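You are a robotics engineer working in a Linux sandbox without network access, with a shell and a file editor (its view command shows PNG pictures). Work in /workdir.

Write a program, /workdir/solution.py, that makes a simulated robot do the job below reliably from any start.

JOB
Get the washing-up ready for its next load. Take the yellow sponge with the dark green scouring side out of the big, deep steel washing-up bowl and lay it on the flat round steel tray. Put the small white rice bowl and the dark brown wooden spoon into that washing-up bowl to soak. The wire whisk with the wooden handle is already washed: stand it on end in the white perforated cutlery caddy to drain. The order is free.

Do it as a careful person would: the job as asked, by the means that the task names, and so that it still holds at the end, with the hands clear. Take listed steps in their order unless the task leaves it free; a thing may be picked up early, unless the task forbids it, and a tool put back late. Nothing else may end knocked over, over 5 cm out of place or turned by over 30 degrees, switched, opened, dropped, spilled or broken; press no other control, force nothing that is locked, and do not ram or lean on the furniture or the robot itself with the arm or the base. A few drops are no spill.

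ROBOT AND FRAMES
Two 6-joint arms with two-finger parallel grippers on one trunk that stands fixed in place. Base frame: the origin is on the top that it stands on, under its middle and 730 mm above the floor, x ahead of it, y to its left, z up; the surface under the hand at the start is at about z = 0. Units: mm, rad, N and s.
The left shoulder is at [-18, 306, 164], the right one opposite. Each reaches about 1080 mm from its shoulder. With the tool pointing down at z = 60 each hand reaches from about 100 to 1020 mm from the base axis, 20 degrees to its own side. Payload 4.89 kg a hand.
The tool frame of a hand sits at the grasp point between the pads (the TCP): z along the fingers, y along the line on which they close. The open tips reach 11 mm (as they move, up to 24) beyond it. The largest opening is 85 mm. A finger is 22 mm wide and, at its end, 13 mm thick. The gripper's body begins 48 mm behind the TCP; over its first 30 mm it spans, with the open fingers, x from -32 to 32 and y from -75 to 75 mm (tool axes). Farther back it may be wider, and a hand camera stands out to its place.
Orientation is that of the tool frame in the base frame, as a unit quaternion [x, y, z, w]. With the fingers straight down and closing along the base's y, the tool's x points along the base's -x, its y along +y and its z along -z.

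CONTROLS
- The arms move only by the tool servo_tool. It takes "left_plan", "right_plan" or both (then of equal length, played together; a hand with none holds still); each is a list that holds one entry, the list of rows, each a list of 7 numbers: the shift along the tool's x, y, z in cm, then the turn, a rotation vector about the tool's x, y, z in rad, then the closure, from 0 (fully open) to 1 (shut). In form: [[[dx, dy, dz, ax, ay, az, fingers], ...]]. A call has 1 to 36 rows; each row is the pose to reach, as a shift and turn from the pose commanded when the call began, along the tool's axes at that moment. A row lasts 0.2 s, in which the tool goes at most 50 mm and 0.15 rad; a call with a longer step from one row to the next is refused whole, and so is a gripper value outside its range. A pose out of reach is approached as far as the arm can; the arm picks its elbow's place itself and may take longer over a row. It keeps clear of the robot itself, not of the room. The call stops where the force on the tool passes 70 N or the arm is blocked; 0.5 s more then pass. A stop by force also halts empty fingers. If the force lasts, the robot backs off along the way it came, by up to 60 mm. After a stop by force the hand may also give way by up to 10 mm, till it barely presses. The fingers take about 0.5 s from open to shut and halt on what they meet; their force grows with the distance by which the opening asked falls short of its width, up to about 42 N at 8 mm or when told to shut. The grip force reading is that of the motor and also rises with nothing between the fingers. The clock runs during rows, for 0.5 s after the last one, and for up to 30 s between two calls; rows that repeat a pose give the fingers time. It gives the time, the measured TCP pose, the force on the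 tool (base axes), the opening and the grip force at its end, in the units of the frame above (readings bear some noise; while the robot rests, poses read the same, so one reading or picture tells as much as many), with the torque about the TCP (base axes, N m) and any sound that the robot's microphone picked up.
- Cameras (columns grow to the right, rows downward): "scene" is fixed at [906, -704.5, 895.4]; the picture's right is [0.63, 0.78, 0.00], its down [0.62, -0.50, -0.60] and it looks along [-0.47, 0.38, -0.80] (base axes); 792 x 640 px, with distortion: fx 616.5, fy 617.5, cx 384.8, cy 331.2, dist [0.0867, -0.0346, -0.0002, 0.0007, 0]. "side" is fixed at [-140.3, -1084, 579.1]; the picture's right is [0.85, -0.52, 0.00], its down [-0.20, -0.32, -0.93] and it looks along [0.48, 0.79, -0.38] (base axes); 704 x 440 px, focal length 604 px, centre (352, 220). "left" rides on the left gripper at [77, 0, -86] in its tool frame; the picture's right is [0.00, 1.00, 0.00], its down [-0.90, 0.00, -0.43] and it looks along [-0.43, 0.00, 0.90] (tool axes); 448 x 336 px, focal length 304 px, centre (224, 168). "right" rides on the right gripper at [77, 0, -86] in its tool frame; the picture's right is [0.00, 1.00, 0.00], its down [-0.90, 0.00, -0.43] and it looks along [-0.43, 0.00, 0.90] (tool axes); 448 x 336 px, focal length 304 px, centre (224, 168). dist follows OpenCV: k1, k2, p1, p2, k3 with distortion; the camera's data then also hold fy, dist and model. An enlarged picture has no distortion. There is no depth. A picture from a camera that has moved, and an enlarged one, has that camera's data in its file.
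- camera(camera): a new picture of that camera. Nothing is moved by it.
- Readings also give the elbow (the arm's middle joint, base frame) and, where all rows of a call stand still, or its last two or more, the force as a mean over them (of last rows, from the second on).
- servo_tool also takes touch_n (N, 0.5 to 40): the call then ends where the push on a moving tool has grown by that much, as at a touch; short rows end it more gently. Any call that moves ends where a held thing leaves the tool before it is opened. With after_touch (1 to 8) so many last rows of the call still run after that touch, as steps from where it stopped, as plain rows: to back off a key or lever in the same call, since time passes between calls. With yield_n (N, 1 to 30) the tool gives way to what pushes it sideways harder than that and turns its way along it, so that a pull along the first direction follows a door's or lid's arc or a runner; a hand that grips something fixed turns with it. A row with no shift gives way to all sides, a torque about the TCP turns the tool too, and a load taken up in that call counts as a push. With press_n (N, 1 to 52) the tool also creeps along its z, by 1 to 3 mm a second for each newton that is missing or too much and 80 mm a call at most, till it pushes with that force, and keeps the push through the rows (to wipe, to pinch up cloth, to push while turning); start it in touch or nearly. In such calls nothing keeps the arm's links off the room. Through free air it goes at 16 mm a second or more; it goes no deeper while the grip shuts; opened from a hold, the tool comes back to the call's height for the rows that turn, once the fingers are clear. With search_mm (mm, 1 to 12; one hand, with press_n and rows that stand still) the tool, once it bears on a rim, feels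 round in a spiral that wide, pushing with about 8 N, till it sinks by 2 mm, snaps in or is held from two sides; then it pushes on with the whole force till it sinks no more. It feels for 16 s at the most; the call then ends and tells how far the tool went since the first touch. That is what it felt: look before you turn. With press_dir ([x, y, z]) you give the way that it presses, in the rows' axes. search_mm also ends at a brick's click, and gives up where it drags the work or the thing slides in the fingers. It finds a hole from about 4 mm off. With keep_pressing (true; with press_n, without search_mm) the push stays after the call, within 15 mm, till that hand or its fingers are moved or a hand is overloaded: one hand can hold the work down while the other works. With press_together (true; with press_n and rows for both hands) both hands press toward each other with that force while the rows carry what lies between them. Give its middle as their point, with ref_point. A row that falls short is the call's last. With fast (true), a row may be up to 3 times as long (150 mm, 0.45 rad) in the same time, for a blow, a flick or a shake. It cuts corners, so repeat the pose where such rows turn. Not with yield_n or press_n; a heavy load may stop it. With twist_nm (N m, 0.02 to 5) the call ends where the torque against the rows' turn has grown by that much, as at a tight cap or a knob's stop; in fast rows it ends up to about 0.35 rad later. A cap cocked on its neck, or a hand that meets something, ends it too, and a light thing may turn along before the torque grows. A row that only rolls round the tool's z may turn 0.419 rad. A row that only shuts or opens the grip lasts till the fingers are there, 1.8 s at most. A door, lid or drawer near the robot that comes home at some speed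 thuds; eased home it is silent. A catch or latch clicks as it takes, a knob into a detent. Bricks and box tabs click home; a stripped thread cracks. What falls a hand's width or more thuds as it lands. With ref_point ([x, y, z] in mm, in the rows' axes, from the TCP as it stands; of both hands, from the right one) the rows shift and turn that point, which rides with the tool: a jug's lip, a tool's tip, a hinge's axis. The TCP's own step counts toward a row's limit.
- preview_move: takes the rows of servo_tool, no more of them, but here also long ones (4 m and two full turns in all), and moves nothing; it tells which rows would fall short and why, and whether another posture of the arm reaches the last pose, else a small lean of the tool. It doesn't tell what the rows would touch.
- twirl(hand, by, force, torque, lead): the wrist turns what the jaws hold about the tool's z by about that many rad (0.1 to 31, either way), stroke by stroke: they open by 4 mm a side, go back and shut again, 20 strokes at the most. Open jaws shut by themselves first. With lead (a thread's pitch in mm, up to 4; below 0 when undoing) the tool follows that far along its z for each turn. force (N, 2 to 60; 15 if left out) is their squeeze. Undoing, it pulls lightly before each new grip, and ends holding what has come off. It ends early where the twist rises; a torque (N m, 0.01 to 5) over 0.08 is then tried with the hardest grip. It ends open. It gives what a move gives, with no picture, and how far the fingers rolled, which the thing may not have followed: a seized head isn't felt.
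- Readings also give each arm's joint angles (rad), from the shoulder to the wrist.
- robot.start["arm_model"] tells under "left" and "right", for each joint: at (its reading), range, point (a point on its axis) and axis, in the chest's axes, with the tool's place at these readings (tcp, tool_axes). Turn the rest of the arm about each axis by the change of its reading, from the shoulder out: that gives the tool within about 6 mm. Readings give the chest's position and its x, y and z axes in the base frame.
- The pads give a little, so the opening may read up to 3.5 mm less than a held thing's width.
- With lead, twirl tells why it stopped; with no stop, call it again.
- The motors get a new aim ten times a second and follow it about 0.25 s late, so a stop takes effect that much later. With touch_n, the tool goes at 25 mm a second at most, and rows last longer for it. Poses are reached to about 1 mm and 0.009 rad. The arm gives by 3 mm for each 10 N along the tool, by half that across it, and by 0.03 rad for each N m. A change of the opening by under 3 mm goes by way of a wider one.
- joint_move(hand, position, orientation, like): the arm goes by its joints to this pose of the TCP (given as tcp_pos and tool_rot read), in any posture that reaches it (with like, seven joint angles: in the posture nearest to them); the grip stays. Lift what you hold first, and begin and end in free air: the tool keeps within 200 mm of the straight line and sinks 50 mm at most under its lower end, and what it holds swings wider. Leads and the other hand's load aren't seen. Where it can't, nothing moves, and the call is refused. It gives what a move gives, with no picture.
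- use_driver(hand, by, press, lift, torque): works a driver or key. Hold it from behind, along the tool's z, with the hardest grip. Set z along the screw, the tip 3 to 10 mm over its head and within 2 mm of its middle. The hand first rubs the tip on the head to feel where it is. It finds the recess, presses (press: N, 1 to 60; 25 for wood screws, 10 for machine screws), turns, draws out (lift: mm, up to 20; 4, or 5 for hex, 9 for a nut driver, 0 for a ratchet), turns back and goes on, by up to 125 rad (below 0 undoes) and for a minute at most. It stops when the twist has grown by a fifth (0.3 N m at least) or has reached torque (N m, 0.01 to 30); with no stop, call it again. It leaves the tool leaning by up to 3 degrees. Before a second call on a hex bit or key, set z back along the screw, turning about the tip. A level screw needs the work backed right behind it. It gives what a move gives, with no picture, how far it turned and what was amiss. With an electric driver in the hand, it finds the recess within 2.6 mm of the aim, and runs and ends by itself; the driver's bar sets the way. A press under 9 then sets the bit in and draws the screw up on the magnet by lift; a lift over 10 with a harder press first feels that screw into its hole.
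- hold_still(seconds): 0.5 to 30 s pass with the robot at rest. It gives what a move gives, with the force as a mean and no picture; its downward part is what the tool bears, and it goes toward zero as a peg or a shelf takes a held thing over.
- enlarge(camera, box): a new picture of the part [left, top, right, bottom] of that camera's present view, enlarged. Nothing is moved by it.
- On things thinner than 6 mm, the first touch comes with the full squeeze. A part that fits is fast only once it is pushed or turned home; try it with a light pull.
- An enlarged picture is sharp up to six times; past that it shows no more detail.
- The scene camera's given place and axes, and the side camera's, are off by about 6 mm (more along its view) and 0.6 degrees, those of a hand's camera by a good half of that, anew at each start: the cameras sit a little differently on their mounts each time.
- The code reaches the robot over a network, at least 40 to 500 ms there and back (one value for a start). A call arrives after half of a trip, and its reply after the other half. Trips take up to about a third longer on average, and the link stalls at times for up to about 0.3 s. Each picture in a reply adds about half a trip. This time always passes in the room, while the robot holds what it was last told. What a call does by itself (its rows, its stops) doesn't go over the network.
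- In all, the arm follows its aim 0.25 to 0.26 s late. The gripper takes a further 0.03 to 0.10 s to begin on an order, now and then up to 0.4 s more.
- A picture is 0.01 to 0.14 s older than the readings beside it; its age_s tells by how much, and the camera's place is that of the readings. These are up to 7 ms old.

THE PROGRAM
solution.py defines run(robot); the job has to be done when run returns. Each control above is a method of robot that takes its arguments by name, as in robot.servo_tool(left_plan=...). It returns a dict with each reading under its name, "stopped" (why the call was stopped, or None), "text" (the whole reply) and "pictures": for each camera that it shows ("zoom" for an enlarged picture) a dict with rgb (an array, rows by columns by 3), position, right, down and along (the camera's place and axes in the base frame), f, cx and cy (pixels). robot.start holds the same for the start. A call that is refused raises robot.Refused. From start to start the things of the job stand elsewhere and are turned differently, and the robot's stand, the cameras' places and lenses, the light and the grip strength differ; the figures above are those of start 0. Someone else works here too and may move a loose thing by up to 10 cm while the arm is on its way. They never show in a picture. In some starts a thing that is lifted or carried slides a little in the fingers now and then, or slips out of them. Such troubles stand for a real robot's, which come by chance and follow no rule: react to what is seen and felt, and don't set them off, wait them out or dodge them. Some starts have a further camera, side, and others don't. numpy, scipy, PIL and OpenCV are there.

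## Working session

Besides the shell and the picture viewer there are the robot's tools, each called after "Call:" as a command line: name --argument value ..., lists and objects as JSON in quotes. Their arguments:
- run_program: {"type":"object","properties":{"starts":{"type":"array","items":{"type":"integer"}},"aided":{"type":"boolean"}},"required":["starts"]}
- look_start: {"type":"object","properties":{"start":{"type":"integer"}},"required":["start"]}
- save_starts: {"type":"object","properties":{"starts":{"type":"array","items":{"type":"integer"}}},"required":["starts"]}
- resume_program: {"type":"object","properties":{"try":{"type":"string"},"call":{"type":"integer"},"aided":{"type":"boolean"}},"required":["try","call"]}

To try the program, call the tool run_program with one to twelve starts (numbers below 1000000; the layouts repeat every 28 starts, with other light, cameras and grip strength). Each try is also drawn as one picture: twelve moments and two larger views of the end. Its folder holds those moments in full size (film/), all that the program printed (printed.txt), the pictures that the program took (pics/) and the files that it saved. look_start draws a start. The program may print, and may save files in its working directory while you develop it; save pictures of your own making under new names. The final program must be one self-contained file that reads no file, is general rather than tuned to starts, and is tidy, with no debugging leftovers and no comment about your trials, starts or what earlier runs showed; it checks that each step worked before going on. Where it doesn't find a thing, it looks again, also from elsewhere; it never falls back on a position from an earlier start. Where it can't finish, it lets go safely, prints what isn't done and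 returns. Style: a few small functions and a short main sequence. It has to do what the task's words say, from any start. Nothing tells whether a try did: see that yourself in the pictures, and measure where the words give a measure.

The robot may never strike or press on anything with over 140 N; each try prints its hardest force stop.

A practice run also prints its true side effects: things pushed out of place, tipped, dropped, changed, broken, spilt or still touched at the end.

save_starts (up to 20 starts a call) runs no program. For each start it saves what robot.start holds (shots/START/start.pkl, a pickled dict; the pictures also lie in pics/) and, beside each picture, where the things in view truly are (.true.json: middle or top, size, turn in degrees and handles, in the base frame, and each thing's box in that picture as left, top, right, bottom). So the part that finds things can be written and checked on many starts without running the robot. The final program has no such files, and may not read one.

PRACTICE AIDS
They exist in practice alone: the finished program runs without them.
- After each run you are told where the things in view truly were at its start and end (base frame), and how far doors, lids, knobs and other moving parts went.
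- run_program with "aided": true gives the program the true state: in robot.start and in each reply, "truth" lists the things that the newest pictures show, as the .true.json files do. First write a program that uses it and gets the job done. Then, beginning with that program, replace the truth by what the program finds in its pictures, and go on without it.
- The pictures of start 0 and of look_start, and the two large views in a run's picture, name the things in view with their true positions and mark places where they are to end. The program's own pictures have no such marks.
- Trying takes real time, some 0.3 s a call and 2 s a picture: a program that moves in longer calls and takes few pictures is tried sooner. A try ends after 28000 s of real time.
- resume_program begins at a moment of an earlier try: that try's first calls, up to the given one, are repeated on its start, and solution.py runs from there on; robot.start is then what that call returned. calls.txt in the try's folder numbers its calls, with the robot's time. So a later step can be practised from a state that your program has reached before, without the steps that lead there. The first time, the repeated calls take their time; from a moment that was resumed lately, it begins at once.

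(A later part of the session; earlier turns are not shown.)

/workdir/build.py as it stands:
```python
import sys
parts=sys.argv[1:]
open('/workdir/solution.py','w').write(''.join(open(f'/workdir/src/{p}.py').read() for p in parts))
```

Call:
run_program --starts '[45,33,2,4,12,25]'

```text
start 45: the program ran to its end; ended at 761 s after 250 calls; force stops 0; side effects: none; picture: runs/029_start45/film.png
truly, at the start (base frame, mm): scouring sponge middle [645.0, -421.0, 41.0]; round steel tray top [585.0, -100.0, 3.0], turned -90.0 degrees; rice bowl middle [172.0, -101.0, 31.0], turned -77.0 degrees; steel washing bowl top [595.0, -427.0, 3.0], turned -90.0 degrees; wooden eating spoon middle [112.0, -254.0, 4.0], turned -5.0 degrees; wire egg whisk middle [352.0, -35.0, 9.0], turned 132.0 degrees; cutlery caddy top [248.0, -359.0, 2.0], turned -111.0 degrees; round steel tray middle [585.0, -100.0, 20.0], turned -90.0 degrees; plastic cup middle [400.0, -650.0, 56.0], turned -90.0 degrees; steel washing bowl middle [595.0, -407.0, 69.0], turned -90.0 degrees; cutlery caddy middle [246.0, -364.0, 54.0], turned -112.0 degrees; measuring jug middle [500.0, 220.0, 73.0], turned 60.0 degrees; lid middle [595.0, 355.0, 282.0], turned 90.0 degrees
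truly, at the end (base frame, mm): scouring sponge middle [589.0, -103.0, 24.0]; round steel tray top [590.0, -99.0, 3.0], turned -89.0 degrees; rice bowl middle [588.0, -424.0, 35.0], turned -69.0 degrees; steel washing bowl top [595.0, -427.0, 3.0], turned -90.0 degrees; wooden eating spoon middle [530.0, -406.0, 69.0], turned -86.0 degrees; wire egg whisk middle [267.0, -377.0, 92.0], turned -151.0 degrees; chopping board middle [516.0, -893.0, 160.0], turned 0.0 degrees; chopping board middle [525.0, -893.0, 160.0], turned 0.0 degrees; lid middle [595.0, 355.0, 282.0], turned 90.0 degrees; plastic cup middle [400.0, -650.0, 56.0], turned -90.0 degrees
sponge: test drop
sponge: the sponge has moved
sponge: the sponge has moved
spoon: the fingers missed the spoon
spoon: the basin is nowhere to be seen
bowl: test drop
whisk: test drop
spoon: test drop
All done.

start 33: the program ran to its end; ended at 531 s after 180 calls; force stops 0; side effects: none; picture: runs/029_start33/film.png
truly, at the start (base frame, mm): scouring sponge middle [645.0, -421.0, 41.0]; round steel tray top [585.0, -100.0, 3.0], turned -90.0 degrees; rice bowl middle [40.0, -192.0, 31.0], turned 89.0 degrees; steel washing bowl top [595.0, -427.0, 3.0], turned -90.0 degrees; wooden eating spoon middle [244.0, -141.0, 4.0], turned 112.0 degrees; wire egg whisk middle [404.0, -67.0, 9.0], turned 88.0 degrees; plastic cup middle [400.0, -650.0, 56.0], turned -90.0 degrees; chopping board middle [516.0, -893.0, 160.0], turned 0.0 degrees; chopping board middle [525.0, -893.0, 160.0], turned 0.0 degrees; steel washing bowl middle [595.0, -407.0, 69.0], turned -90.0 degrees; round steel tray middle [585.0, -100.0, 20.0], turned -90.0 degrees; cutlery caddy middle [286.0, -355.0,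 54.0], turned 180.0 degrees
truly, at the end (base frame, mm): scouring sponge middle [678.0, -120.0, 38.0]; round steel tray top [585.0, -100.0, 3.0], turned -90.0 degrees; rice bowl middle [531.0, -375.0, 35.0], turned -54.0 degrees; steel washing bowl top [595.0, -427.0, 3.0], turned -90.0 degrees; wooden eating spoon middle [619.0, -429.0, 8.0], turned 79.0 degrees; wire egg whisk middle [402.0, -369.0, 9.0], turned -66.0 degrees; cutlery caddy top [291.0, -355.0, 2.0], turned -179.0 degrees; spray bottle trigger middle [198.0, 542.0, 225.0], turned to -0.0 degrees (shut 0.0, open 20.0); cutlery caddy middle [286.0, -355.0, 54.0], turned 180.0 degrees; steel washing bowl middle [595.0, -407.0, 69.0], turned -90.0 degrees; spray bottle middle [230.0, 560.0, 135.0], turned 30.0 degrees; round steel tray middle [585.0, -100.0, 20.0], turned -90.0 degrees; plastic cup middle [400.0, -650.0, 56.0], turned -90.0 degrees
truly, parts that move: spray bottle trigger turns from 0 (shut) to 20 (open) degrees: -0 at the start, -0 to -0 on the way, -0 at the end
sponge: test drop
spoon: test drop
spoon: stopped in row 14 (right hand): the held thing left the tool; the commanded pose is now the measured one
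bowl: test drop
whisk: test drop
whisk: there is no room to move the whisk
whisk: there is no room to move the whisk
whisk: there is no room to move the whisk
whisk: there is no room to move the whisk
whisk: there is no room to move the whisk
whisk: there is no room to move the whisk
whisk: there is no room to move the whisk
whisk: there is no room to move the whisk
whisk: there is no room to move the whisk
whisk: there is no room to move the whisk
Not done: whisk

start 2: the program ran to its end; ended at 695 s after 205 calls; force stops 0; side effects: none; picture: runs/029_start2/film.png
truly, at the start (base frame, mm): scouring sponge middle [645.0, -421.0, 41.0]; round steel tray top [585.0, -100.0, 3.0], turned -90.0 degrees; rice bowl middle [100.0, -242.0, 31.0], turned -72.0 degrees; steel washing bowl top [595.0, -427.0, 3.0], turned -90.0 degrees; wooden eating spoon middle [300.0, -130.0, 4.0], turned -90.0 degrees; wire egg whisk middle [366.0, -67.0, 9.0], turned 95.0 degrees; cutlery caddy top [365.0, -339.0, 2.0], turned 77.0 degrees; steel washing bowl middle [595.0, -407.0, 69.0], turned -90.0 degrees; plastic cup middle [400.0, -650.0, 56.0], turned -90.0 degrees; cutlery caddy middle [366.0, -334.0, 54.0], turned 76.0 degrees; measuring jug middle [500.0, 220.0, 73.0], turned 60.0 degrees; round steel tray middle [585.0, -100.0, 20.0], turned -90.0 degrees
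truly, at the end (base frame, mm): scouring sponge middle [601.0, -107.0, 24.0]; round steel tray top [585.0, -100.0, 3.0], turned -90.0 degrees; rice bowl middle [611.0, -429.0, 35.0], turned 50.0 degrees; steel washing bowl top [595.0, -427.0, 3.0], turned -90.0 degrees; wooden eating spoon middle [578.0, -392.0, 7.0], turned -134.0 degrees; wire egg whisk middle [439.0, -104.0, 9.0], turned 86.0 degrees; cutlery caddy top [365.0, -339.0, 2.0], turned 77.0 degrees; cutlery caddy middle [366.0, -334.0, 54.0], turned 76.0 degrees; round steel tray middle [585.0, -100.0, 20.0], turned -90.0 degrees; measuring jug middle [500.0, 220.0, 73.0], turned 60.0 degrees; tea towel middle [248.0, 220.0, 3.0]
sponge: test drop
spoon: test drop
bowl: test drop
whisk: there is no room to move the whisk
whisk: there is no room to move the whisk
whisk: there is no room to move the whisk
whisk: there is no room to move the whisk
whisk: there is no room to move the whisk
whisk: there is no room to move the whisk
whisk: there is no room to move the whisk
whisk: there is no room to move the whisk
whisk: there is no room to move the whisk
whisk: there is no room to move the whisk
whisk: there is no room to move the whisk
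whisk: there is no room to move the whisk
Not done: whisk

start 4: the program ran to its end; ended at 932 s after 314 calls; force stops 0; side effects: none; picture: runs/029_start4/film.png
truly, at the start (base frame, mm): scouring sponge middle [645.0, -471.0, 41.0]; round steel tray top [605.0, -99.0, 3.0], turned -1.0 degrees; rice bowl middle [76.0, -248.0, 31.0], turned 82.0 degrees; steel washing bowl top [595.0, -477.0, 3.0], turned -90.0 degrees; wooden eating spoon middle [199.0, -315.0, 4.0], turned 92.0 degrees; wire egg whisk middle [358.0, -190.0, 9.0], turned -82.0 degrees; cutlery caddy top [294.0, -438.0, 2.0], turned 123.0 degrees; lid middle [595.0, 305.0, 282.0], turned 90.0 degrees; measuring jug middle [500.0, 170.0, 73.0], turned 60.0 degrees; steel washing bowl middle [595.0, -457.0, 69.0], turned -90.0 degrees; cutlery caddy middle [291.0, -434.0, 54.0], turned 122.0 degrees; round steel tray middle [605.0, -99.0, 20.0], turned -1.0 degrees; plastic cup middle [400.0, -700.0, 56.0], turned -90.0 degrees
truly, at the end (base frame, mm): scouring sponge middle [634.0, -392.0, 27.0]; round steel tray top [605.0, -99.0, 3.0], turned -1.0 degrees; rice bowl middle [590.0, -481.0, 35.0], turned 78.0 degrees; wooden eating spoon middle [559.0, -397.0, 36.0], turned 18.0 degrees; wire egg whisk middle [307.0, -468.0, 92.0], turned 145.0 degrees; cutlery caddy top [309.0, -463.0, 2.0], turned 144.0 degrees; spray bottle trigger middle [198.0, 492.0, 225.0], turned to -0.0 degrees (shut 0.0, open 20.0); tea towel middle [248.0, 170.0, 3.0]; spray bottle middle [230.0, 510.0, 135.0], turned 30.0 degrees; measuring jug middle [500.0, 170.0, 73.0], turned 60.0 degrees; lid middle [595.0, 305.0, 282.0], turned 90.0 degrees
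truly, parts that move: spray bottle trigger turns from 0 (shut) to 20 (open) degrees: -0 at the start, -0 to -0 on the way, -0 at the end
sponge: test drop
sponge: there is no room to move the sponge
sponge: there is no room to move the sponge
sponge: there is no room to move the sponge
spoon: the fingers missed the spoon
spoon: there is no room to move the spoon
spoon: there is no room to move the spoon
spoon: there is no room to move the spoon
bowl: test drop
whisk: test drop
sponge: there is no room to move the sponge
sponge: there is no room to move the sponge
sponge: there is no room to move the sponge
sponge: there is no room to move the sponge
spoon: test drop
sponge: the sponge is nowhere to be seen
Not done: sponge

start 12: the program ran to its end; ended at 522 s after 191 calls; force stops 0; side effects: none; picture: runs/029_start12/film.png
truly, at the start (base frame, mm): scouring sponge middle [645.0, -421.0, 41.0]; round steel tray top [585.0, -100.0, 3.0], turned -90.0 degrees; rice bowl middle [-24.0, -172.0, 31.0], turned 45.0 degrees; steel washing bowl top [595.0, -427.0, 3.0], turned -90.0 degrees; wooden eating spoon middle [300.0, -130.0, 4.0], turned -90.0 degrees; wire egg whisk middle [403.0, -67.0, 9.0], turned -85.0 degrees; cutlery caddy top [335.0, -294.0, 2.0], turned 178.0 degrees; round steel tray middle [585.0, -100.0, 20.0], turned -90.0 degrees; cutlery caddy middle [330.0, -294.0, 54.0], turned 177.0 degrees; steel washing bowl middle [595.0, -407.0, 69.0], turned -90.0 degrees; measuring jug middle [500.0, 220.0, 73.0], turned 60.0 degrees; lid middle [595.0, 355.0, 282.0], turned 90.0 degrees; plastic cup middle [400.0, -650.0, 56.0], turned -90.0 degrees
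truly, at the end (base frame, mm): scouring sponge middle [603.0, -96.0, 24.0]; round steel tray top [586.0, -100.0, 3.0], turned -90.0 degrees; rice bowl middle [604.0, -424.0, 35.0], turned 50.0 degrees; steel washing bowl top [595.0, -427.0, 3.0], turned -90.0 degrees; wooden eating spoon middle [579.0, -385.0, 8.0], turned -134.0 degrees; wire egg whisk middle [331.0, -309.0, 92.0], turned 136.0 degrees; cutlery caddy top [335.0, -294.0, 2.0], turned 178.0 degrees; spray bottle trigger middle [198.0, 542.0, 225.0], turned to -0.0 degrees (shut 0.0, open 20.0); cutlery caddy middle [330.0, -294.0, 54.0], turned 177.0 degrees; spray bottle middle [230.0, 560.0, 135.0], turned 30.0 degrees; steel washing bowl middle [595.0, -407.0, 69.0], turned -90.0 degrees
truly, parts that move: spray bottle trigger turns from 0 (shut) to 20 (open) degrees: -0 at the start, -0 to -0 on the way, -0 at the end
sponge: test drop
spoon: test drop
bowl: test drop
whisk: test drop
All done.

start 25: the program ran to its end; ended at 764 s after 206 calls; force stops 0; side effects: none; picture: runs/029_start25/film.png
truly, at the start (base frame, mm): scouring sponge middle [645.0, -421.0, 41.0]; round steel tray top [588.0, -51.0, 3.0], turned -89.0 degrees; rice bowl middle [33.0, -213.0, 31.0], turned -47.0 degrees; steel washing bowl top [595.0, -427.0, 3.0], turned -90.0 degrees; wooden eating spoon middle [305.0, -179.0, 4.0], turned -94.0 degrees; wire egg whisk middle [243.0, -140.0, 9.0], turned 90.0 degrees; cutlery caddy top [217.0, -400.0, 2.0], turned -23.0 degrees; cutlery caddy middle [222.0, -402.0, 54.0], turned -24.0 degrees; round steel tray middle [588.0, -51.0, 20.0], turned -89.0 degrees; measuring jug middle [500.0, 220.0, 73.0], turned 60.0 degrees
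truly, at the end (base frame, mm): scouring sponge middle [589.0, -53.0, 24.0]; round steel tray top [589.0, -51.0, 3.0], turned -89.0 degrees; rice bowl middle [581.0, -400.0, 35.0], turned -119.0 degrees; steel washing bowl top [595.0, -427.0, 3.0], turned -90.0 degrees; wooden eating spoon middle [507.0, -263.0, 3.0], turned -151.0 degrees; wire egg whisk middle [213.0, -412.0, 92.0], turned 52.0 degrees; cutlery caddy top [217.0, -400.0, 2.0], turned -23.0 degrees; spray bottle trigger middle [198.0, 542.0, 225.0], turned to -0.0 degrees (shut 0.0, open 20.0); steel washing bowl middle [595.0, -407.0, 69.0], turned -90.0 degrees; round steel tray middle [589.0, -51.0, 20.0], turned -89.0 degrees; spray bottle middle [230.0, 560.0, 135.0], turned 30.0 degrees
truly, parts that move: spray bottle trigger turns from 0 (shut) to 20 (open) degrees: -0 at the start, -0 to -0 on the way, -0 at the end
sponge: test drop
spoon: test drop
spoon: there is no room to move the spoon
spoon: there is no room to move the spoon
spoon: there is no room to move the spoon
bowl: test drop
whisk: test drop
spoon: there is no room to move the spoon
spoon: there is no room to move the spoon
spoon: there is no room to move the spoon
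spoon: there is no room to move the spoon
spoon: there is no room to move the spoon
spoon: there is no room to move the spoon
spoon: there is no room to move the spoon
spoon: there is no room to move the spoon
Not done: spoon
```

```bash
cd /workdir && ls && cat mk.sh && wc -l src/*.py && ls runs 2>/dev/null | tail -30
```

```text
__pycache__
bplan.py
build.py
colshow.py
colsum.py
coltest.py
data.py
dev.py
ed.py
lk.py
ll.sh
mk.sh
mont.py
movetest.py
neartest.py
old
pics
pl.sh
plantest.py
pt.py
rimtest.py
runs
seesum.py
seetest.py
shots
sm.sh
solution.py
src
start0
summ.py
summ2.py
wh.sh
why.sh
wplan.py
wplan2.py
#!/bin/sh
cd /workdir; python3 build.py a_geom b_arm c_plan d_see d2_col e_hand f_job "$@"; python3 -m py_compile solution.py
  138 src/a_geom.py
  165 src/b_arm.py
  177 src/c_plan.py
  160 src/d2_col.py
  119 src/d_see.py
   52 src/e_hand.py
   17 src/exp.py
   37 src/exp_prev.py
  248 src/f_job.py
   11 src/shim_drop.py
   38 src/shim_log.py
   50 src/shim_phys.py
   12 src/shim_swing.py
   53 src/shim_truth.py
   22 src/shim_watch.py
    3 src/shim_whisk.py
 1302 total
025_start13
025_start15
026_start1
026_start13
026_start19
026_start2
026_start20
026_start4
027_start15
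027_start21
027_start22
027_start5
027_start8
027_start9
028_start31
028_start33
028_start34
028_start35
028_start42
028_start44
028_start45
028_start46
028_start47
028_start48
029_start12
029_start2
029_start25
029_start33
029_start4
029_start45
```

```bash
cd /workdir; cat ll.sh sm.sh why.sh
```

```text
#!/bin/bash
sed -e "s/; the commanded pose.*//" -e "s/the force on the tool changed by.*/TOUCH/" -e "s/ (right hand)//" -e "s/\.0\b//g" -e "s/'touch_n': //" -e "s/  */ /g" $1/log.txt | cut -c1-${2:-200}
#!/bin/bash
# compact summary of runs: plans, retries, failed looks
for d in /workdir/runs/$1*; do echo "-- $(basename $d): pics $(grep -c 'PIC' $d/log.txt)"; ./ll.sh $d 400 | awk '/PLAN/{printf "%s:%s=%s ", substr($2,6),$3,$4} /^== locate/{n=$3;k=0} /PIC/{k++} /^== (advance|take|drag)/{ if(k>1 && n!="") printf "[%s looks %d] ",n,k; n=""} /RETRY in advance/{sub(/.*advance /,""); printf "!(%s) ",substr($0,1,45); n=""} /sound|heard/{printf "SOUND "} END{if(k>1&&n!="") printf "[%s looks %d] ",n,k; print ""}'; done
#!/bin/bash
# for each retry: the sightings before and after
for d in /workdir/runs/$1*; do ./ll.sh $d 200 | awk -v d=$(basename $d) '/^== advance/{n=$3} $1=="see" && $2==n {last2=last; last=$0; if(w){print "     after:",$0; w=0}} /gap/{g=$0} /RETRY in advance/{print d, $0; print "     before:",last2,"|",last; print "     ",g; w=1}' | cut -c1-170; done
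```

```bash
cd /workdir && cat src/a_geom.py src/b_arm.py
```

```text
"""Get the washing-up ready: sponge onto the tray, spoon and rice bowl into the basin, whisk into the caddy.

The right hand does the work. It finds each thing in its pictures, chooses a grasp and a resting place that keep
the arm clear of everything else, and looks again afterwards. Units are mm, rad and N; poses are 4 x 4 matrices.
"""
from collections import Counter, namedtuple
from contextlib import suppress
from functools import cache, cached_property
from itertools import product

import cv2
import numpy as np
from scipy.fft import fft2, ifft2
from scipy.optimize import approx_fprime, least_squares
from scipy.spatial.transform import Rotation

X, Y, Z = np.eye(3)
DESTINATION = {'sponge': 'tray', 'spoon': 'basin', 'bowl': 'basin', 'whisk': 'caddy'}
BYSTANDERS = ('jug', 'cup')


class Retry(Exception):
    """A step did not go as planned; the things have to be looked at again."""


class NotFound(Retry):
    """A thing does not show anywhere in the area of the job."""


# ---------------------------------------------------------------- geometry

def frame(origin, x=X, z=Z):
    """The pose at origin with this z axis and its x axis as near to x as can be."""
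    z = unit(z)
    y = unit(np.cross(z, x))
    pose = np.eye(4)
    pose[:3] = np.column_stack([np.cross(y, z), y, z, origin])
    return pose


def shift(x=0.0, y=0.0, z=0.0):
    pose = np.eye(4)
    pose[:3, 3] = x, y, z
    return pose


def turn(axis, degrees):
    pose = np.eye(4)
    pose[:3, :3] = cv2.Rodrigues(axis * np.radians(degrees))[0]
    return pose


def length(v):
    return np.sqrt(dot(v, v))


def unit(v):
    return v / (length(v)[..., None] + 1e-12)


def dot(a, b):
    return np.einsum('...i,...i', a, b)


def placed(pose, points):
    """Points given in a pose's axes (or in those of many poses), in the base frame."""
    return points @ np.swapaxes(pose[..., :3, :3], -1, -2) + pose[..., None, :3, 3]


def segment_distance(points, a, b):
    along = np.clip(dot(points - a, b - a) / dot(b - a, b - a), 0, 1)
    return length(points - a - along[..., None] * (b - a))


def circle(radius, count, z=0.0):
    angle = np.linspace(0, 2 * np.pi, count, endpoint=False)
    return np.column_stack([radius * np.cos(angle), radius * np.sin(angle), np.full(count, z)])


# ---------------------------------------------------------------- the shapes of the things

# Each shape is a profile of (radius, z) swept round the z axis, or round a core of half these sizes in x and y.
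# Vessels stand on their z = 0 and leave out their floors. The basin's step makes room for a fitting on its wall,
# the caddy's ledge for its hook, the jug's for its handle. The spoon and the whisk run along z from the end of the
# handle, with x up; the standing whisk may lean any way. The sponge runs along x and is green toward -y.
PROFILES = {
    'basin': [(110, 20), (110, 72), (141, 72), (152, 139), (167, 139), (167, 130), (156, 128), (131, 3)],
    'tray': [(122, 12), (142, 41), (149, 41), (135, 12)],
    'caddy': [(3, 3), (4, 107), (18, 107), (10, 103), (7, 3)],
    'bowl': [(30, 0), (33, 9), (50, 24), (62, 44), (68, 61), (63, 61), (46, 27)],
    'jug': [(45, 0), (62, 40), (100, 50), (100, 146), (0, 146)],
    'cup': [(38, 0), (48, 114), (0, 114)],
    'spoon': [(5, 0), (4, 150), (13, 168), (13, 186), (4, 200)],
    'whisk': [(7, 0), (9, 45), (7, 85), (3, 86), (3, 104), (10, 140), (9, 178)],
    'standing whisk': [(45, 107), (95, 165), (50, 182), (0, 184)],
    'sponge': [(-4, -36), (12, -36), (12, 36), (-4, 36)],
}
CORES = {'caddy': (30, 30), 'sponge': (46, 4)}
BORDER = 250


@cache
def distance_table(name):
    drawing = np.ones((3 * BORDER, 3 * BORDER), np.uint8)
    cv2.polylines(drawing, [np.array(PROFILES[name], np.int32) + BORDER], False, 0)
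    return cv2.distanceTransform(drawing, cv2.DIST_L2, cv2.DIST_MASK_PRECISE)


def radius_round(points, core):
    out = np.abs(points) - core
    return length(np.maximum(out, 0)) + np.minimum(np.maximum(out[..., 0], out[..., 1]), 0)


def distance_to(name, pose, points):
    """How far points are from the surface of a thing."""
    local = (points - pose[:3, 3]) @ pose[:3, :3]
    radius = radius_round(local[..., :2], CORES.get(name, 0))
    row, column = (np.clip(value + BORDER + 0.5, 0, 3 * BORDER - 1).astype(int) for value in (local[..., 2], radius))
    return distance_table(name)[row, column]


def stands(whisk):
    return abs(whisk[2, 2]) > 0.7


def lies_flat(sponge):
    return abs(sponge[2, 1]) > 0.7


@cache
def balls_of(name):
    """Balls (x, y, z, radius) that cover a thing that can be carried."""
    radius, z = np.transpose(PROFILES[name])
    if name == 'bowl':
        return np.array([(*point, 4) for r, h in zip(radius[1:5], z[1:5]) for point in circle(r - 3, 20, h - 3)])
    if name == 'sponge':
        return np.array([(x, 0, h, 15) for x, h in product(range(-44, 45, 22), (-22, 0, 22))])
    return np.array([(0, 0, h, np.interp(h, z, radius)) for h in np.linspace(5, z[-1] - 7, 22)])


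# ---------------------------------------------------------------- the right arm and the room it needs

SHOULDER = np.array([60.0, -420.0, 164.0])
UPPER_ARM, FOREARM, SIDEWAYS, WRIST, HAND = 425.0, 392.0, 134.0, 100.0, 242.0
JOINT_LOW = np.array([-2.0, -0.85, 0.35, -1.05, 0.45, -2.95])
JOINT_HIGH = np.array([2.4, 1.85, 2.78, 4.6, 2.7, 2.95])
MAST = [(0 * Z, 35 * Z, 56), (95 * (Z - X), 95 * Z + 55 * X, 40), (100 * Z, 1000 * Z - 210 * X, 24)]
COMPASS = circle(1, 16)
NO_LOAD = np.zeros((0, 4))


def headings(angle):
    zero = np.zeros_like(angle)
    return np.stack([np.cos(angle), np.sin(angle), zero], -1), np.stack([-np.sin(angle), np.cos(angle), zero], -1)


def joints_of(poses):
    """The six joint angles for tool poses, elbow up; NaN where a pose is out of reach."""
    x, z = poses[..., :3, 0], poses[..., :3, 2]
    wrist = poses[..., :3, 3] - HAND * z - SHOULDER
    with np.errstate(invalid='ignore'):
        pan = np.arctan2(wrist[..., 1], wrist[..., 0]) - np.arcsin(SIDEWAYS / length(wrist[..., :2]))
        ahead, side = headings(pan)
        link = unit(np.cross(z, side))
        out, up = dot(wrist - WRIST * link, ahead), (wrist - WRIST * link)[..., 2]
        bend = np.arccos((out ** 2 + up ** 2 - UPPER_ARM ** 2 - FOREARM ** 2) / (2 * UPPER_ARM * FOREARM))
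        lift = np.arctan2(out, up) - np.arctan2(FOREARM * np.sin(bend), UPPER_ARM + FOREARM * np.cos(bend))
        pitch = lift + bend - np.arctan2(-link[..., 2], dot(link, ahead))
        roll = np.arctan2(dot(x, np.cross(link, z)), -dot(x, link))
        return np.stack([pan, lift, bend, pitch, np.arccos(dot(z, side)), roll], -1)


def skeleton(joints):
    """For rows of joint angles: the shoulder's axis, the elbow, the forearm's end, the wrist link and the tool."""
    lift, bend, pitch, swing, roll = joints.T[1:, :, None]
    ahead, side = headings(joints[:, 0])
    elbow = SHOULDER + UPPER_ARM * (np.sin(lift) * ahead + np.cos(lift) * Z)
    end = elbow + FOREARM * (np.sin(lift + bend) * ahead + np.cos(lift + bend) * Z)
    link = np.cos(lift + bend - pitch) * ahead - np.sin(lift + bend - pitch) * Z
    z = np.cos(swing) * side + np.sin(swing) * np.cross(side, link)
    x = np.sin(roll) * np.cross(link, z) - np.cos(roll) * link
    tool = np.tile(np.eye(4), (len(joints), 1, 1))
    tool[:, :3] = np.stack([x, np.cross(z, x), z, end + SIDEWAYS * side + WRIST * link + HAND * z], -1)
    return side, elbow, end, link, tool


def own_links(side, elbow):
    """The arm's base, shoulder and upper arm as (end, end, radius)."""
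    return [(SHOULDER * (1, 1, 0), SHOULDER, 75), (SHOULDER, SHOULDER + 145 * side, 65),
            (SHOULDER + 138 * side, elbow + 138 * side, 55)]


def tip_reach(gap):
    """How far the fingertips stand beyond the TCP at this opening."""
    return np.sqrt(57 ** 2 - (gap / 2 - 5) ** 2) - 33


@cache
def hand_balls(gap):
    """Balls (x, y, z, radius) in the tool's axes that cover the hand; the first twelve are the pads."""
    tip = tip_reach(gap)
    pads = [(x, s * (gap / 2 + 6.5), tip - back, 6.5) for s, x, back in product((-1, 1), (-5, 5), (6, 18, 30))]
    knuckles = [(0, s * (gap / 2 + 17), tip - 52, 15) for s in (-1, 1)]
    links = [(x, s * (69 - k), -43 - 9 * k, 8) for s, x, k in product((-1, 1), (-6, 6), range(6))]
    body = [(0, 0, -72, 27), (0, -18, -82, 28), (0, 18, -82, 28), (0, 0, -95, 37), (0, -48, -88, 14), (0, 48, -88, 14),
            (-42, 0, -100, 24), (81, 0, -101, 23), (55, 0, -118, 15)]
    wrist = [(0, 0, -back, 42 if back < 200 else 47) for back in range(122, 273, 25)]
    return np.array(pads + knuckles + links + body + wrist)


def straight(a, b, step=40.0):
    """Poses from a (left out) to b along a line, in steps that a row may take."""
    twist = Rotation.from_matrix(a[:3, :3].T @ b[:3, :3]).as_rotvec()
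    count = int(max(length(b[:3, 3] - a[:3, 3]) / step, length(twist) / 0.12)) + 1
    share = np.linspace(0, 1, count + 1)[1:, None]
    poses = np.tile(np.eye(4), (count, 1, 1))
    poses[:, :3, :3] = a[:3, :3] @ Rotation.from_rotvec(share * twist).as_matrix()
    poses[:, :3, 3] = a[:3, 3] + share * (b[:3, 3] - a[:3, 3])
    return poses


def swung(a, b):
    """Poses from a (left out) to b with the joints turning evenly, in steps that a row may take."""
    ends = joints_of(np.array([a, b]))
    if np.isnan(ends).any():
        return straight(a, b)
    poses = skeleton(np.linspace(*ends, 301))[-1]
    turns = Rotation.from_matrix(np.swapaxes(poses[:-1, :3, :3], 1, 2) @ poses[1:, :3, :3]).magnitude()
    rows = np.cumsum(np.maximum(length(np.diff(poses[:, :3, 3], axis=0)) / 36, turns / 0.11))
    return poses[1:][np.minimum(np.searchsorted(rows, np.linspace(0, rows[-1], int(rows[-1]) + 2)[1:]), 299)]


def lowest(poses, load=NO_LOAD):
    """The height of the lowest point of the hand and its load."""
    balls = np.vstack([hand_balls(40), load])
    return (placed(poses, balls[:, :3])[..., 2] - balls[:, 3]).min(axis=-1)


class Room:
    """What the arm has to keep clear of: the things, save the one that it is handling, and the robot itself."""

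    def __init__(self, things, handled=None):
        self.things = {'standing whisk' if name == 'whisk' and stands(pose) else name: pose
                       for name, pose in things.items() if name != handled}
        extents = [COMPASS @ SHOULDER + 100, COMPASS @ Z + 50]
        for name, pose in things.items():
            radius, z = np.transpose(PROFILES[name])
            if name not in BYSTANDERS:
                extents += list(placed(pose, np.outer(z, Z)) @ COMPASS.T + radius[:, None] + max(CORES.get(name, [0])))
        self.extent = np.max(extents, axis=0)
        self.middle = 2 * (self.extent @ COMPASS)[:2] / len(COMPASS)

    def clutter_height(self, points):
        """How high other things may stand: the farther outside the area that the job's things take up, the higher."""
        outside = (points @ COMPASS.T - self.extent).max(axis=-1)
        return np.interp(outside, (40, 100, 180, 260), (0, 130, 150, 300))

    def meets(self, points, radius):
        """For each of these balls, whether it reaches into a thing."""
        return sum((distance_to(name, pose, points) < radius for name, pose in self.things.items()), points[..., 0] * 0) > 0

    def hides(self, points, eye):
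        """For each of these points, whether a thing stands between it and the eye (or each of many eyes)."""
        return self.meets(np.linspace(points, eye + 0 * points, 70)[4:], 5).any(axis=0)

    def margins(self, poses, gap, load):
        """For each tool pose, the free distances of the arm and of its load (balls in the tool's axes) from each
        thing, from the table and from the robot; -99 where the pose is out of reach."""
        joints = joints_of(poses.reshape(-1, 4, 4))
        reached = np.all((joints > JOINT_LOW) & (joints < JOINT_HIGH), axis=1)
        side, elbow, end, link, tool = (part[:, None] for part in skeleton(joints[reached]))
        hand, steps = hand_balls(gap), np.linspace(0, 1, 5)[:, None]
        arm = np.concatenate([placed(tool[:, 0], hand[:, :3]), end + (175 * steps - 20) * side,
                              end + SIDEWAYS * side + (80 * steps - 30) * link], axis=1)
        radii, fore = np.r_[hand[:, 3], np.full(10, 47)], len(hand) - 4
        margins = [(arm[..., 2] - radii - self.clutter_height(arm))[:, 12:],
                   segment_distance(arm[:, :fore], elbow, end) - radii[:fore] - 55,
                   segment_distance(elbow + steps * (end - elbow), *MAST[-1][:2]) - 100]
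        for points, sizes, respect in ((arm, radii, 22), (placed(tool[:, 0], load[:, :3]), load[:, 3], 0)):
            margins += [distance_to(name, pose, points) - sizes for name, pose in self.things.items()]
            margins += [segment_distance(points, a, b) - sizes - radius - respect for a, b, radius in own_links(side, elbow)]
            margins += [segment_distance(points, a, b) - sizes - radius for a, b, radius in MAST]
        free = np.full((len(joints), len(margins)), -99.0)
        free[reached] = np.column_stack([margin.min(axis=1, initial=99) for margin in margins])
        return free.reshape(*poses.shape[:-2], -1)

    def cost(self, path, gap, load=NO_LOAD):
        """What it costs to pass things so closely along a path of poses (or of stacks of poses)."""
        free = self.margins(np.asarray(path), gap, load).min(axis=0)
        return np.where(free < 2, np.inf, np.interp(free, (2, 6, 10, 14, 18), (85, 29, 13, 3, 0))).sum(axis=-1)

    def route(self, start, goal, gap, load=NO_LOAD):
        """The lowest clear way between two poses in free air."""
        middle = frame((480, -330, 380), -X, -Z)
        rises = sorted(product((0, 50, 110, 200), repeat=2), key=sum)
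        needed = np.minimum(self.margins(np.array([start, goal]), gap, load).min(axis=0) - 4, 12)
        floor = min(lowest(start, load), lowest(goal, load), 200) - 15
        for detour, (up, down) in product(([], [middle]), rises):
            stops = [shift(z=up) @ start, *detour, shift(z=down) @ goal]
            way = np.concatenate([straight(start, stops[0]), *map(swung, stops, stops[1:]), straight(stops[-1], goal)])
            if np.all(self.margins(way, gap, load) >= needed) and lowest(way, load).min() > floor:
                return way
        raise Retry('no clear way for the arm')
```

```bash
cd /workdir && cat src/c_plan.py src/e_hand.py
```

```text
# ---------------------------------------------------------------- how to take a thing and where to put it

FLOOR = 3.0
CARRY_HEIGHT = 170.0
HALF_THICKNESS = {'spoon': 3.0, 'whisk': 8.5}

# The tool's pose in the axes of the held thing, the opening to come with, what speaks against it, the opening to
# close to, and how the closing fingers move the thing.
Grasp = namedtuple('Grasp', 'pose gap cost squeeze twist', defaults=(0, np.eye(4)))
# What speaks against it, the grasp, and the tool's pose at which to let go.
Plan = namedtuple('Plan', 'cost grasp end')
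NO_PLAN = Plan(np.inf, None, None)


def cheapest(plans):
    return min(plans, key=lambda plan: plan.cost)


def tool_for(grasp, pose):
    """Where the tool has to be to close on a thing that lies at this pose."""
    return pose @ grasp.twist @ grasp.pose


def pinches(name, places, pitches, gap, skew=0):
    """Grasps across a lying spoon or whisk, with the fingertips just above what it lies on.
    The places along it and the pitches of the hand each come with their cost."""
    for along, pitch, spin in product(places, pitches, (0, 180)):
        tool = shift(z=along) @ turn(Y, pitch) @ frame(np.zeros(3), Z, -X) @ turn(Z, spin) @ shift(z=6 - tip_reach(gap))
        tips = placed(tool, hand_balls(gap)[:12, :3])[:, 0].min() - 6.5
        yield Grasp(shift(x=1 - HALF_THICKNESS[name] - tips) @ tool, gap, places[along] + pitches[pitch] + abs(skew) / 2,
                    twist=shift(z=along) @ turn(X, skew) @ shift(z=-along))


def grasps_of(name, pose):
    """The whisk is best taken by the neck above its handle, since it stands straighter on the handle than on its wires."""
    if name == 'spoon':
        return [*pinches(name, {115: 0, 95: 2, 135: 2, 75: 12, 55: 36, 35: 60},
                         {0: 0, -12: 6, 12: 6, -24: 16, 24: 16, -36: 32, 36: 32}, 28)]
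    if name == 'whisk':
        return [*pinches(name, {96: 0}, {-45: 0, -38: 5, -52: 3}, 24),
                *pinches(name, {30: 150, 45: 155}, {35: 0, 45: 4, 25: 5, 15: 14, 0: 30}, 34)]
    if name == 'bowl':
        return [Grasp(turn(Z, angle) @ shift(61, 0, 47) @ turn(Y, lean) @ frame(np.zeros(3), Y, -Z) @ turn(Z, spin)
                      @ shift(z=-12), 36, abs(lean - 10))
                for angle, lean, spin in product(range(0, 360, 15), (10, 2, 22), (0, 180))]
    top, gap, squeeze = frame((0, 0, 39), X, -Z), 60, 12
    if lies_flat(pose):
        top, gap, squeeze = frame(np.zeros(3), X, -Y * np.sign(pose[2, 1])) @ shift(z=-6), 85, 55
    return [Grasp(shift(x=along) @ top @ turn(Z, spin) @ turn(Y, pitch), gap, abs(along) / 2 + abs(pitch), squeeze)
            for along, pitch, spin in product((0, -12, 12, -24, 24), (0, -15, 15), (0, 180))]


def resting_places(name, things):
    """Places as (pose of the thing from which it is felt down, cost); the high ones are for a crowded basin."""
    vessel = shift(z=FLOOR) @ things[DESTINATION[name]]
    for yaw in range(0, 360, 15):
        there = vessel @ turn(Z, yaw)
        if name == 'spoon':
            spots = (28, 3, 0), (42, 3, 12), (14, 3, 30), (62, 80, 200)
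            for (aside, height, cost), side, pitch in product(spots, (-1, 1), (0, -12, 12, -24)):
                yield (there @ shift(0, side * aside, height + 95 * abs(np.sin(np.radians(pitch)))) @ turn(Y, -pitch)
                       @ frame((-100, 0, 0), Z, X), cost + abs(pitch))
        elif name == 'bowl':
            for (aside, height, cost), spin in product(((34, 0, 0), (24, 0, 10), (34, 16, 90)), range(0, 360, 20)):
                yield there @ shift(aside, 0, height) @ turn(Z, spin), cost
        elif name == 'whisk':
            yield from ((there @ end, 0) for end in (shift(x=-7), shift(z=178) @ turn(X, 180)))
        elif lies_flat(things[name]):
            yield there @ shift(z=14) @ turn(X, 90 * np.sign(things[name][2, 1])), 0
        else:
            yield there @ shift(y=-35) @ turn(X, -50) @ shift(y=-16, z=36), 0


def withdrawn(name, tool):
    """Where the open hand goes before it rises. It turns upright to let a leaning sponge slide off the finger."""
    if name == 'sponge' and abs(tool[2, 1]) > 0.5:
        side = np.sign(tool[2, 1])
        return tool @ shift(0, -12 * side, -8) @ turn(X, 30 * side)
    return tool @ shift(z=-45) if name == 'whisk' else tool


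def raised(tool, load=NO_LOAD):
    """The pose above this one (or above each of many) at which the hand and its load pass over everything."""
    high = tool.copy()
    high[..., 2, 3] += np.maximum(CARRY_HEIGHT - lowest(tool, load), 20)
    return high


def way_up(tool, load=NO_LOAD):
    return np.linspace(tool, raised(tool, load), 10)


def load_of(name, grasp):
    balls = balls_of(name)
    return np.column_stack([placed(np.linalg.inv(grasp.pose), balls[:, :3]), balls[:, 3]])


def repeats(tools, tried):
    """The cost of doing again what has failed before."""
    return sum(30 * (length(((tools - tool) @ shift(z=-100))[..., :3, 3]) < 16) for tool in tried)


def lift_cost(room, name, pose, grasp):
    """The cost of lifting a thing that lies partly under another's rim or would come close to the arm."""
    balls, load = balls_of(name), load_of(name, grasp)
    snags = room.meets(placed(pose, balls[:, :3]) + np.arange(15, 150, 4)[:, None, None] * Z, balls[:, 3] - 1).any()
    return 90 * snags + room.cost([raised(pose @ grasp.pose, load)], grasp.gap, load)


def clear_grasps(room, pose, grasps, tried):
    """The grasps for which there is room, with all their costs, the cheapest first."""
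    tools = [tool_for(grasp, pose) for grasp in grasps]
    costs = [grasp.cost + room.cost(way_up(tool), grasp.gap) + repeats(tool, tried) for grasp, tool in zip(grasps, tools)]
    return [grasps[k]._replace(cost=costs[k]) for k in np.argsort(costs) if costs[k] < np.inf]


def best_place(name, things, grasp, tried):
    """The cheapest way to put the thing down from this grasp, as (cost with that of the grasp, tool pose)."""
    poses, costs = map(np.array, zip(*resting_places(name, things)))
    room, tools, load, start = Room(things, name), poses @ grasp.pose, load_of(name, grasp), things[name] @ grasp.pose
    costs = costs + 3 * np.nan_to_num(np.abs(joints_of(tools) - joints_of(start))[:, 3:].sum(axis=1))
    costs += 0.04 * length((tools @ shift(z=-HAND))[:, :2, 3] - room.middle) + repeats(tools, tried)
    few = np.argsort(costs + room.cost([tools], grasp.gap, load))[:16]
    leaving = way_up(np.array([withdrawn(name, tool) for tool in tools[few]]))
    costs = costs[few] + room.cost(way_up(tools[few], load), grasp.gap, load) + room.cost(leaving, grasp.gap) / 2
    return grasp.cost + costs.min(), tools[few[np.argmin(costs)]]


def plan_carry(name, things, tried):
    """The cheapest way to take the thing to where it belongs."""
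    room, plans = Room(things, name), [NO_PLAN]
    for rank, grasp in enumerate(clear_grasps(room, things[name], grasps_of(name, things[name]), tried)[:30]):
        if rank >= 6 and cheapest(plans) is not NO_PLAN:
            break
        cost, place = best_place(name, things, grasp, tried)
        plans.append(Plan(cost + lift_cost(room, name, things[name], grasp), grasp, place))
    return cheapest(plans)


def awkwardness(room, name, pose, tried, limit=np.inf):
    """The cost of the best way to take a thing that lies at this pose, of those that have less than limit against them."""
    grasps = clear_grasps(room, pose, [grasp for grasp in grasps_of(name, pose) if grasp.cost < limit], tried)
    return min((grasp.cost + lift_cost(room, name, pose, grasp) for grasp in grasps[:3]), default=np.inf)


def drag_grasps(name):
    """Grasps for a drag, anywhere along the thing, for which the fingers may also come down askew."""
    radius, z = np.transpose(PROFILES[name])
    pitches = {pitch: abs(pitch) / 2 for pitch in range(-54, 55, 18)}
    for along, skew in product(range(12, z[-1] - 15, 21), (0, -20, 20, -38, 38, -52, 52)):
        width, slant = 2 * np.interp([along - 12, along, along + 12], z, radius).max(), np.radians(abs(skew))
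        gap = round(width / np.cos(slant) + 22 * np.tan(slant) + 14)
        yield from pinches(name, {along: abs(along - 70) / 5 + 40 * (along > 0.68 * z[-1])}, pitches, gap, skew)


def drag_goals(room, name, pose):
    """Poses to which a thing could be slid and turned, each with the cost of that and of taking it there."""
    middle = placed(pose, balls_of(name)[:, :3]).mean(axis=0)
    for move, angle in product([0 * X, *circle(55, 12), *circle(110, 12)], (0, -40, 40, -80, 80)):
        goal = shift(*middle + move) @ turn(Z, angle) @ shift(*-middle) @ pose
        outside = room.clutter_height(placed(goal, balls_of(name)[:, :3]) + 0.5 * move).max()
        yield awkwardness(room, name, goal, [], 20) + length(move) / 6 + abs(angle) / 4 + 3 * outside, goal


def plan_drag(name, things, tried):
    """The cheapest way to slide a spoon or whisk that is awkward to take to where it is easy."""
    room, pose, best = Room(things, name), things[name], NO_PLAN
    grasps = clear_grasps(room, pose, [*drag_grasps(name)], tried)[:20]
    for rest, goal in sorted(drag_goals(room, name, pose), key=lambda option: option[0]):
        for grasp in grasps:
            if (cost := rest + grasp.cost) < best.cost:
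                slide = straight(tool_for(grasp, pose), goal @ grasp.pose, 12)
                cost += room.cost(slide, grasp.gap, load_of(name, grasp)) + room.cost(way_up(slide[-1]), grasp.gap)
                best = cheapest([best, Plan(cost, grasp, slide[-1])])
    return best


# ---------------------------------------------------------------- moving the hand

class Hand:
    """One arm, with its latest readings."""

    def __init__(self, robot, side):
        self.robot, self.side, self.state, self.opening = robot, side, robot.start, 85

    def read(self, name):
        return self.state[f'{self.side}_{name}']

    @property
    def pose(self):
        pose = shift(*self.read('tcp_pos'))
        pose[:3, :3] = Rotation.from_quat(self.read('tool_rot')).as_matrix()
        return pose

    def holds_something(self):
        return self.read('finger_gap') > 1.2 and self.read('gripper_force') > 3

    def play(self, steps, **stops):
        """One call: poses in the tool's own axes. Returns why it stopped early, or None."""
        steps = np.asarray(steps)
        rows = np.column_stack([steps[:, :3, 3] / 10, Rotation.from_matrix(steps[:, :3, :3]).as_rotvec(),
                                np.full(len(steps), 1 - self.opening / 85)])
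        try:
            self.state = self.robot.servo_tool(**{f'{self.side}_plan': [rows.tolist()]}, **stops)
        except self.robot.Refused as refusal:
            raise Retry(f'a move was refused: {refusal}') from refusal
        return self.state['stopped']

    def follow(self, poses):
        """Go through the poses in free air."""
        for part in np.array_split(poses, len(poses) // 34 + 1):
            stopped = self.play(np.linalg.inv(self.pose) @ np.concatenate([part, part[-1:]]))
            if stopped or length(self.pose[:3, 3] - part[-1, :3, 3]) > 12:
                raise Retry(stopped or 'the arm did not arrive')

    def go(self, goal, step=20.0):
        self.follow(straight(self.pose, goal, step))

    def feel(self, goal, force=4, step=5.0):
        """Go gently toward the goal. Returns whether something stopped the hand on the way."""
        poses = straight(self.pose, goal, step)
        return any(self.play(np.linalg.inv(self.pose) @ part, touch_n=force)
                   for part in np.array_split(poses, len(poses) // 36 + 1))

    def set_opening(self, opening):
        self.opening = opening
        self.play([np.eye(4)] * 3)
```

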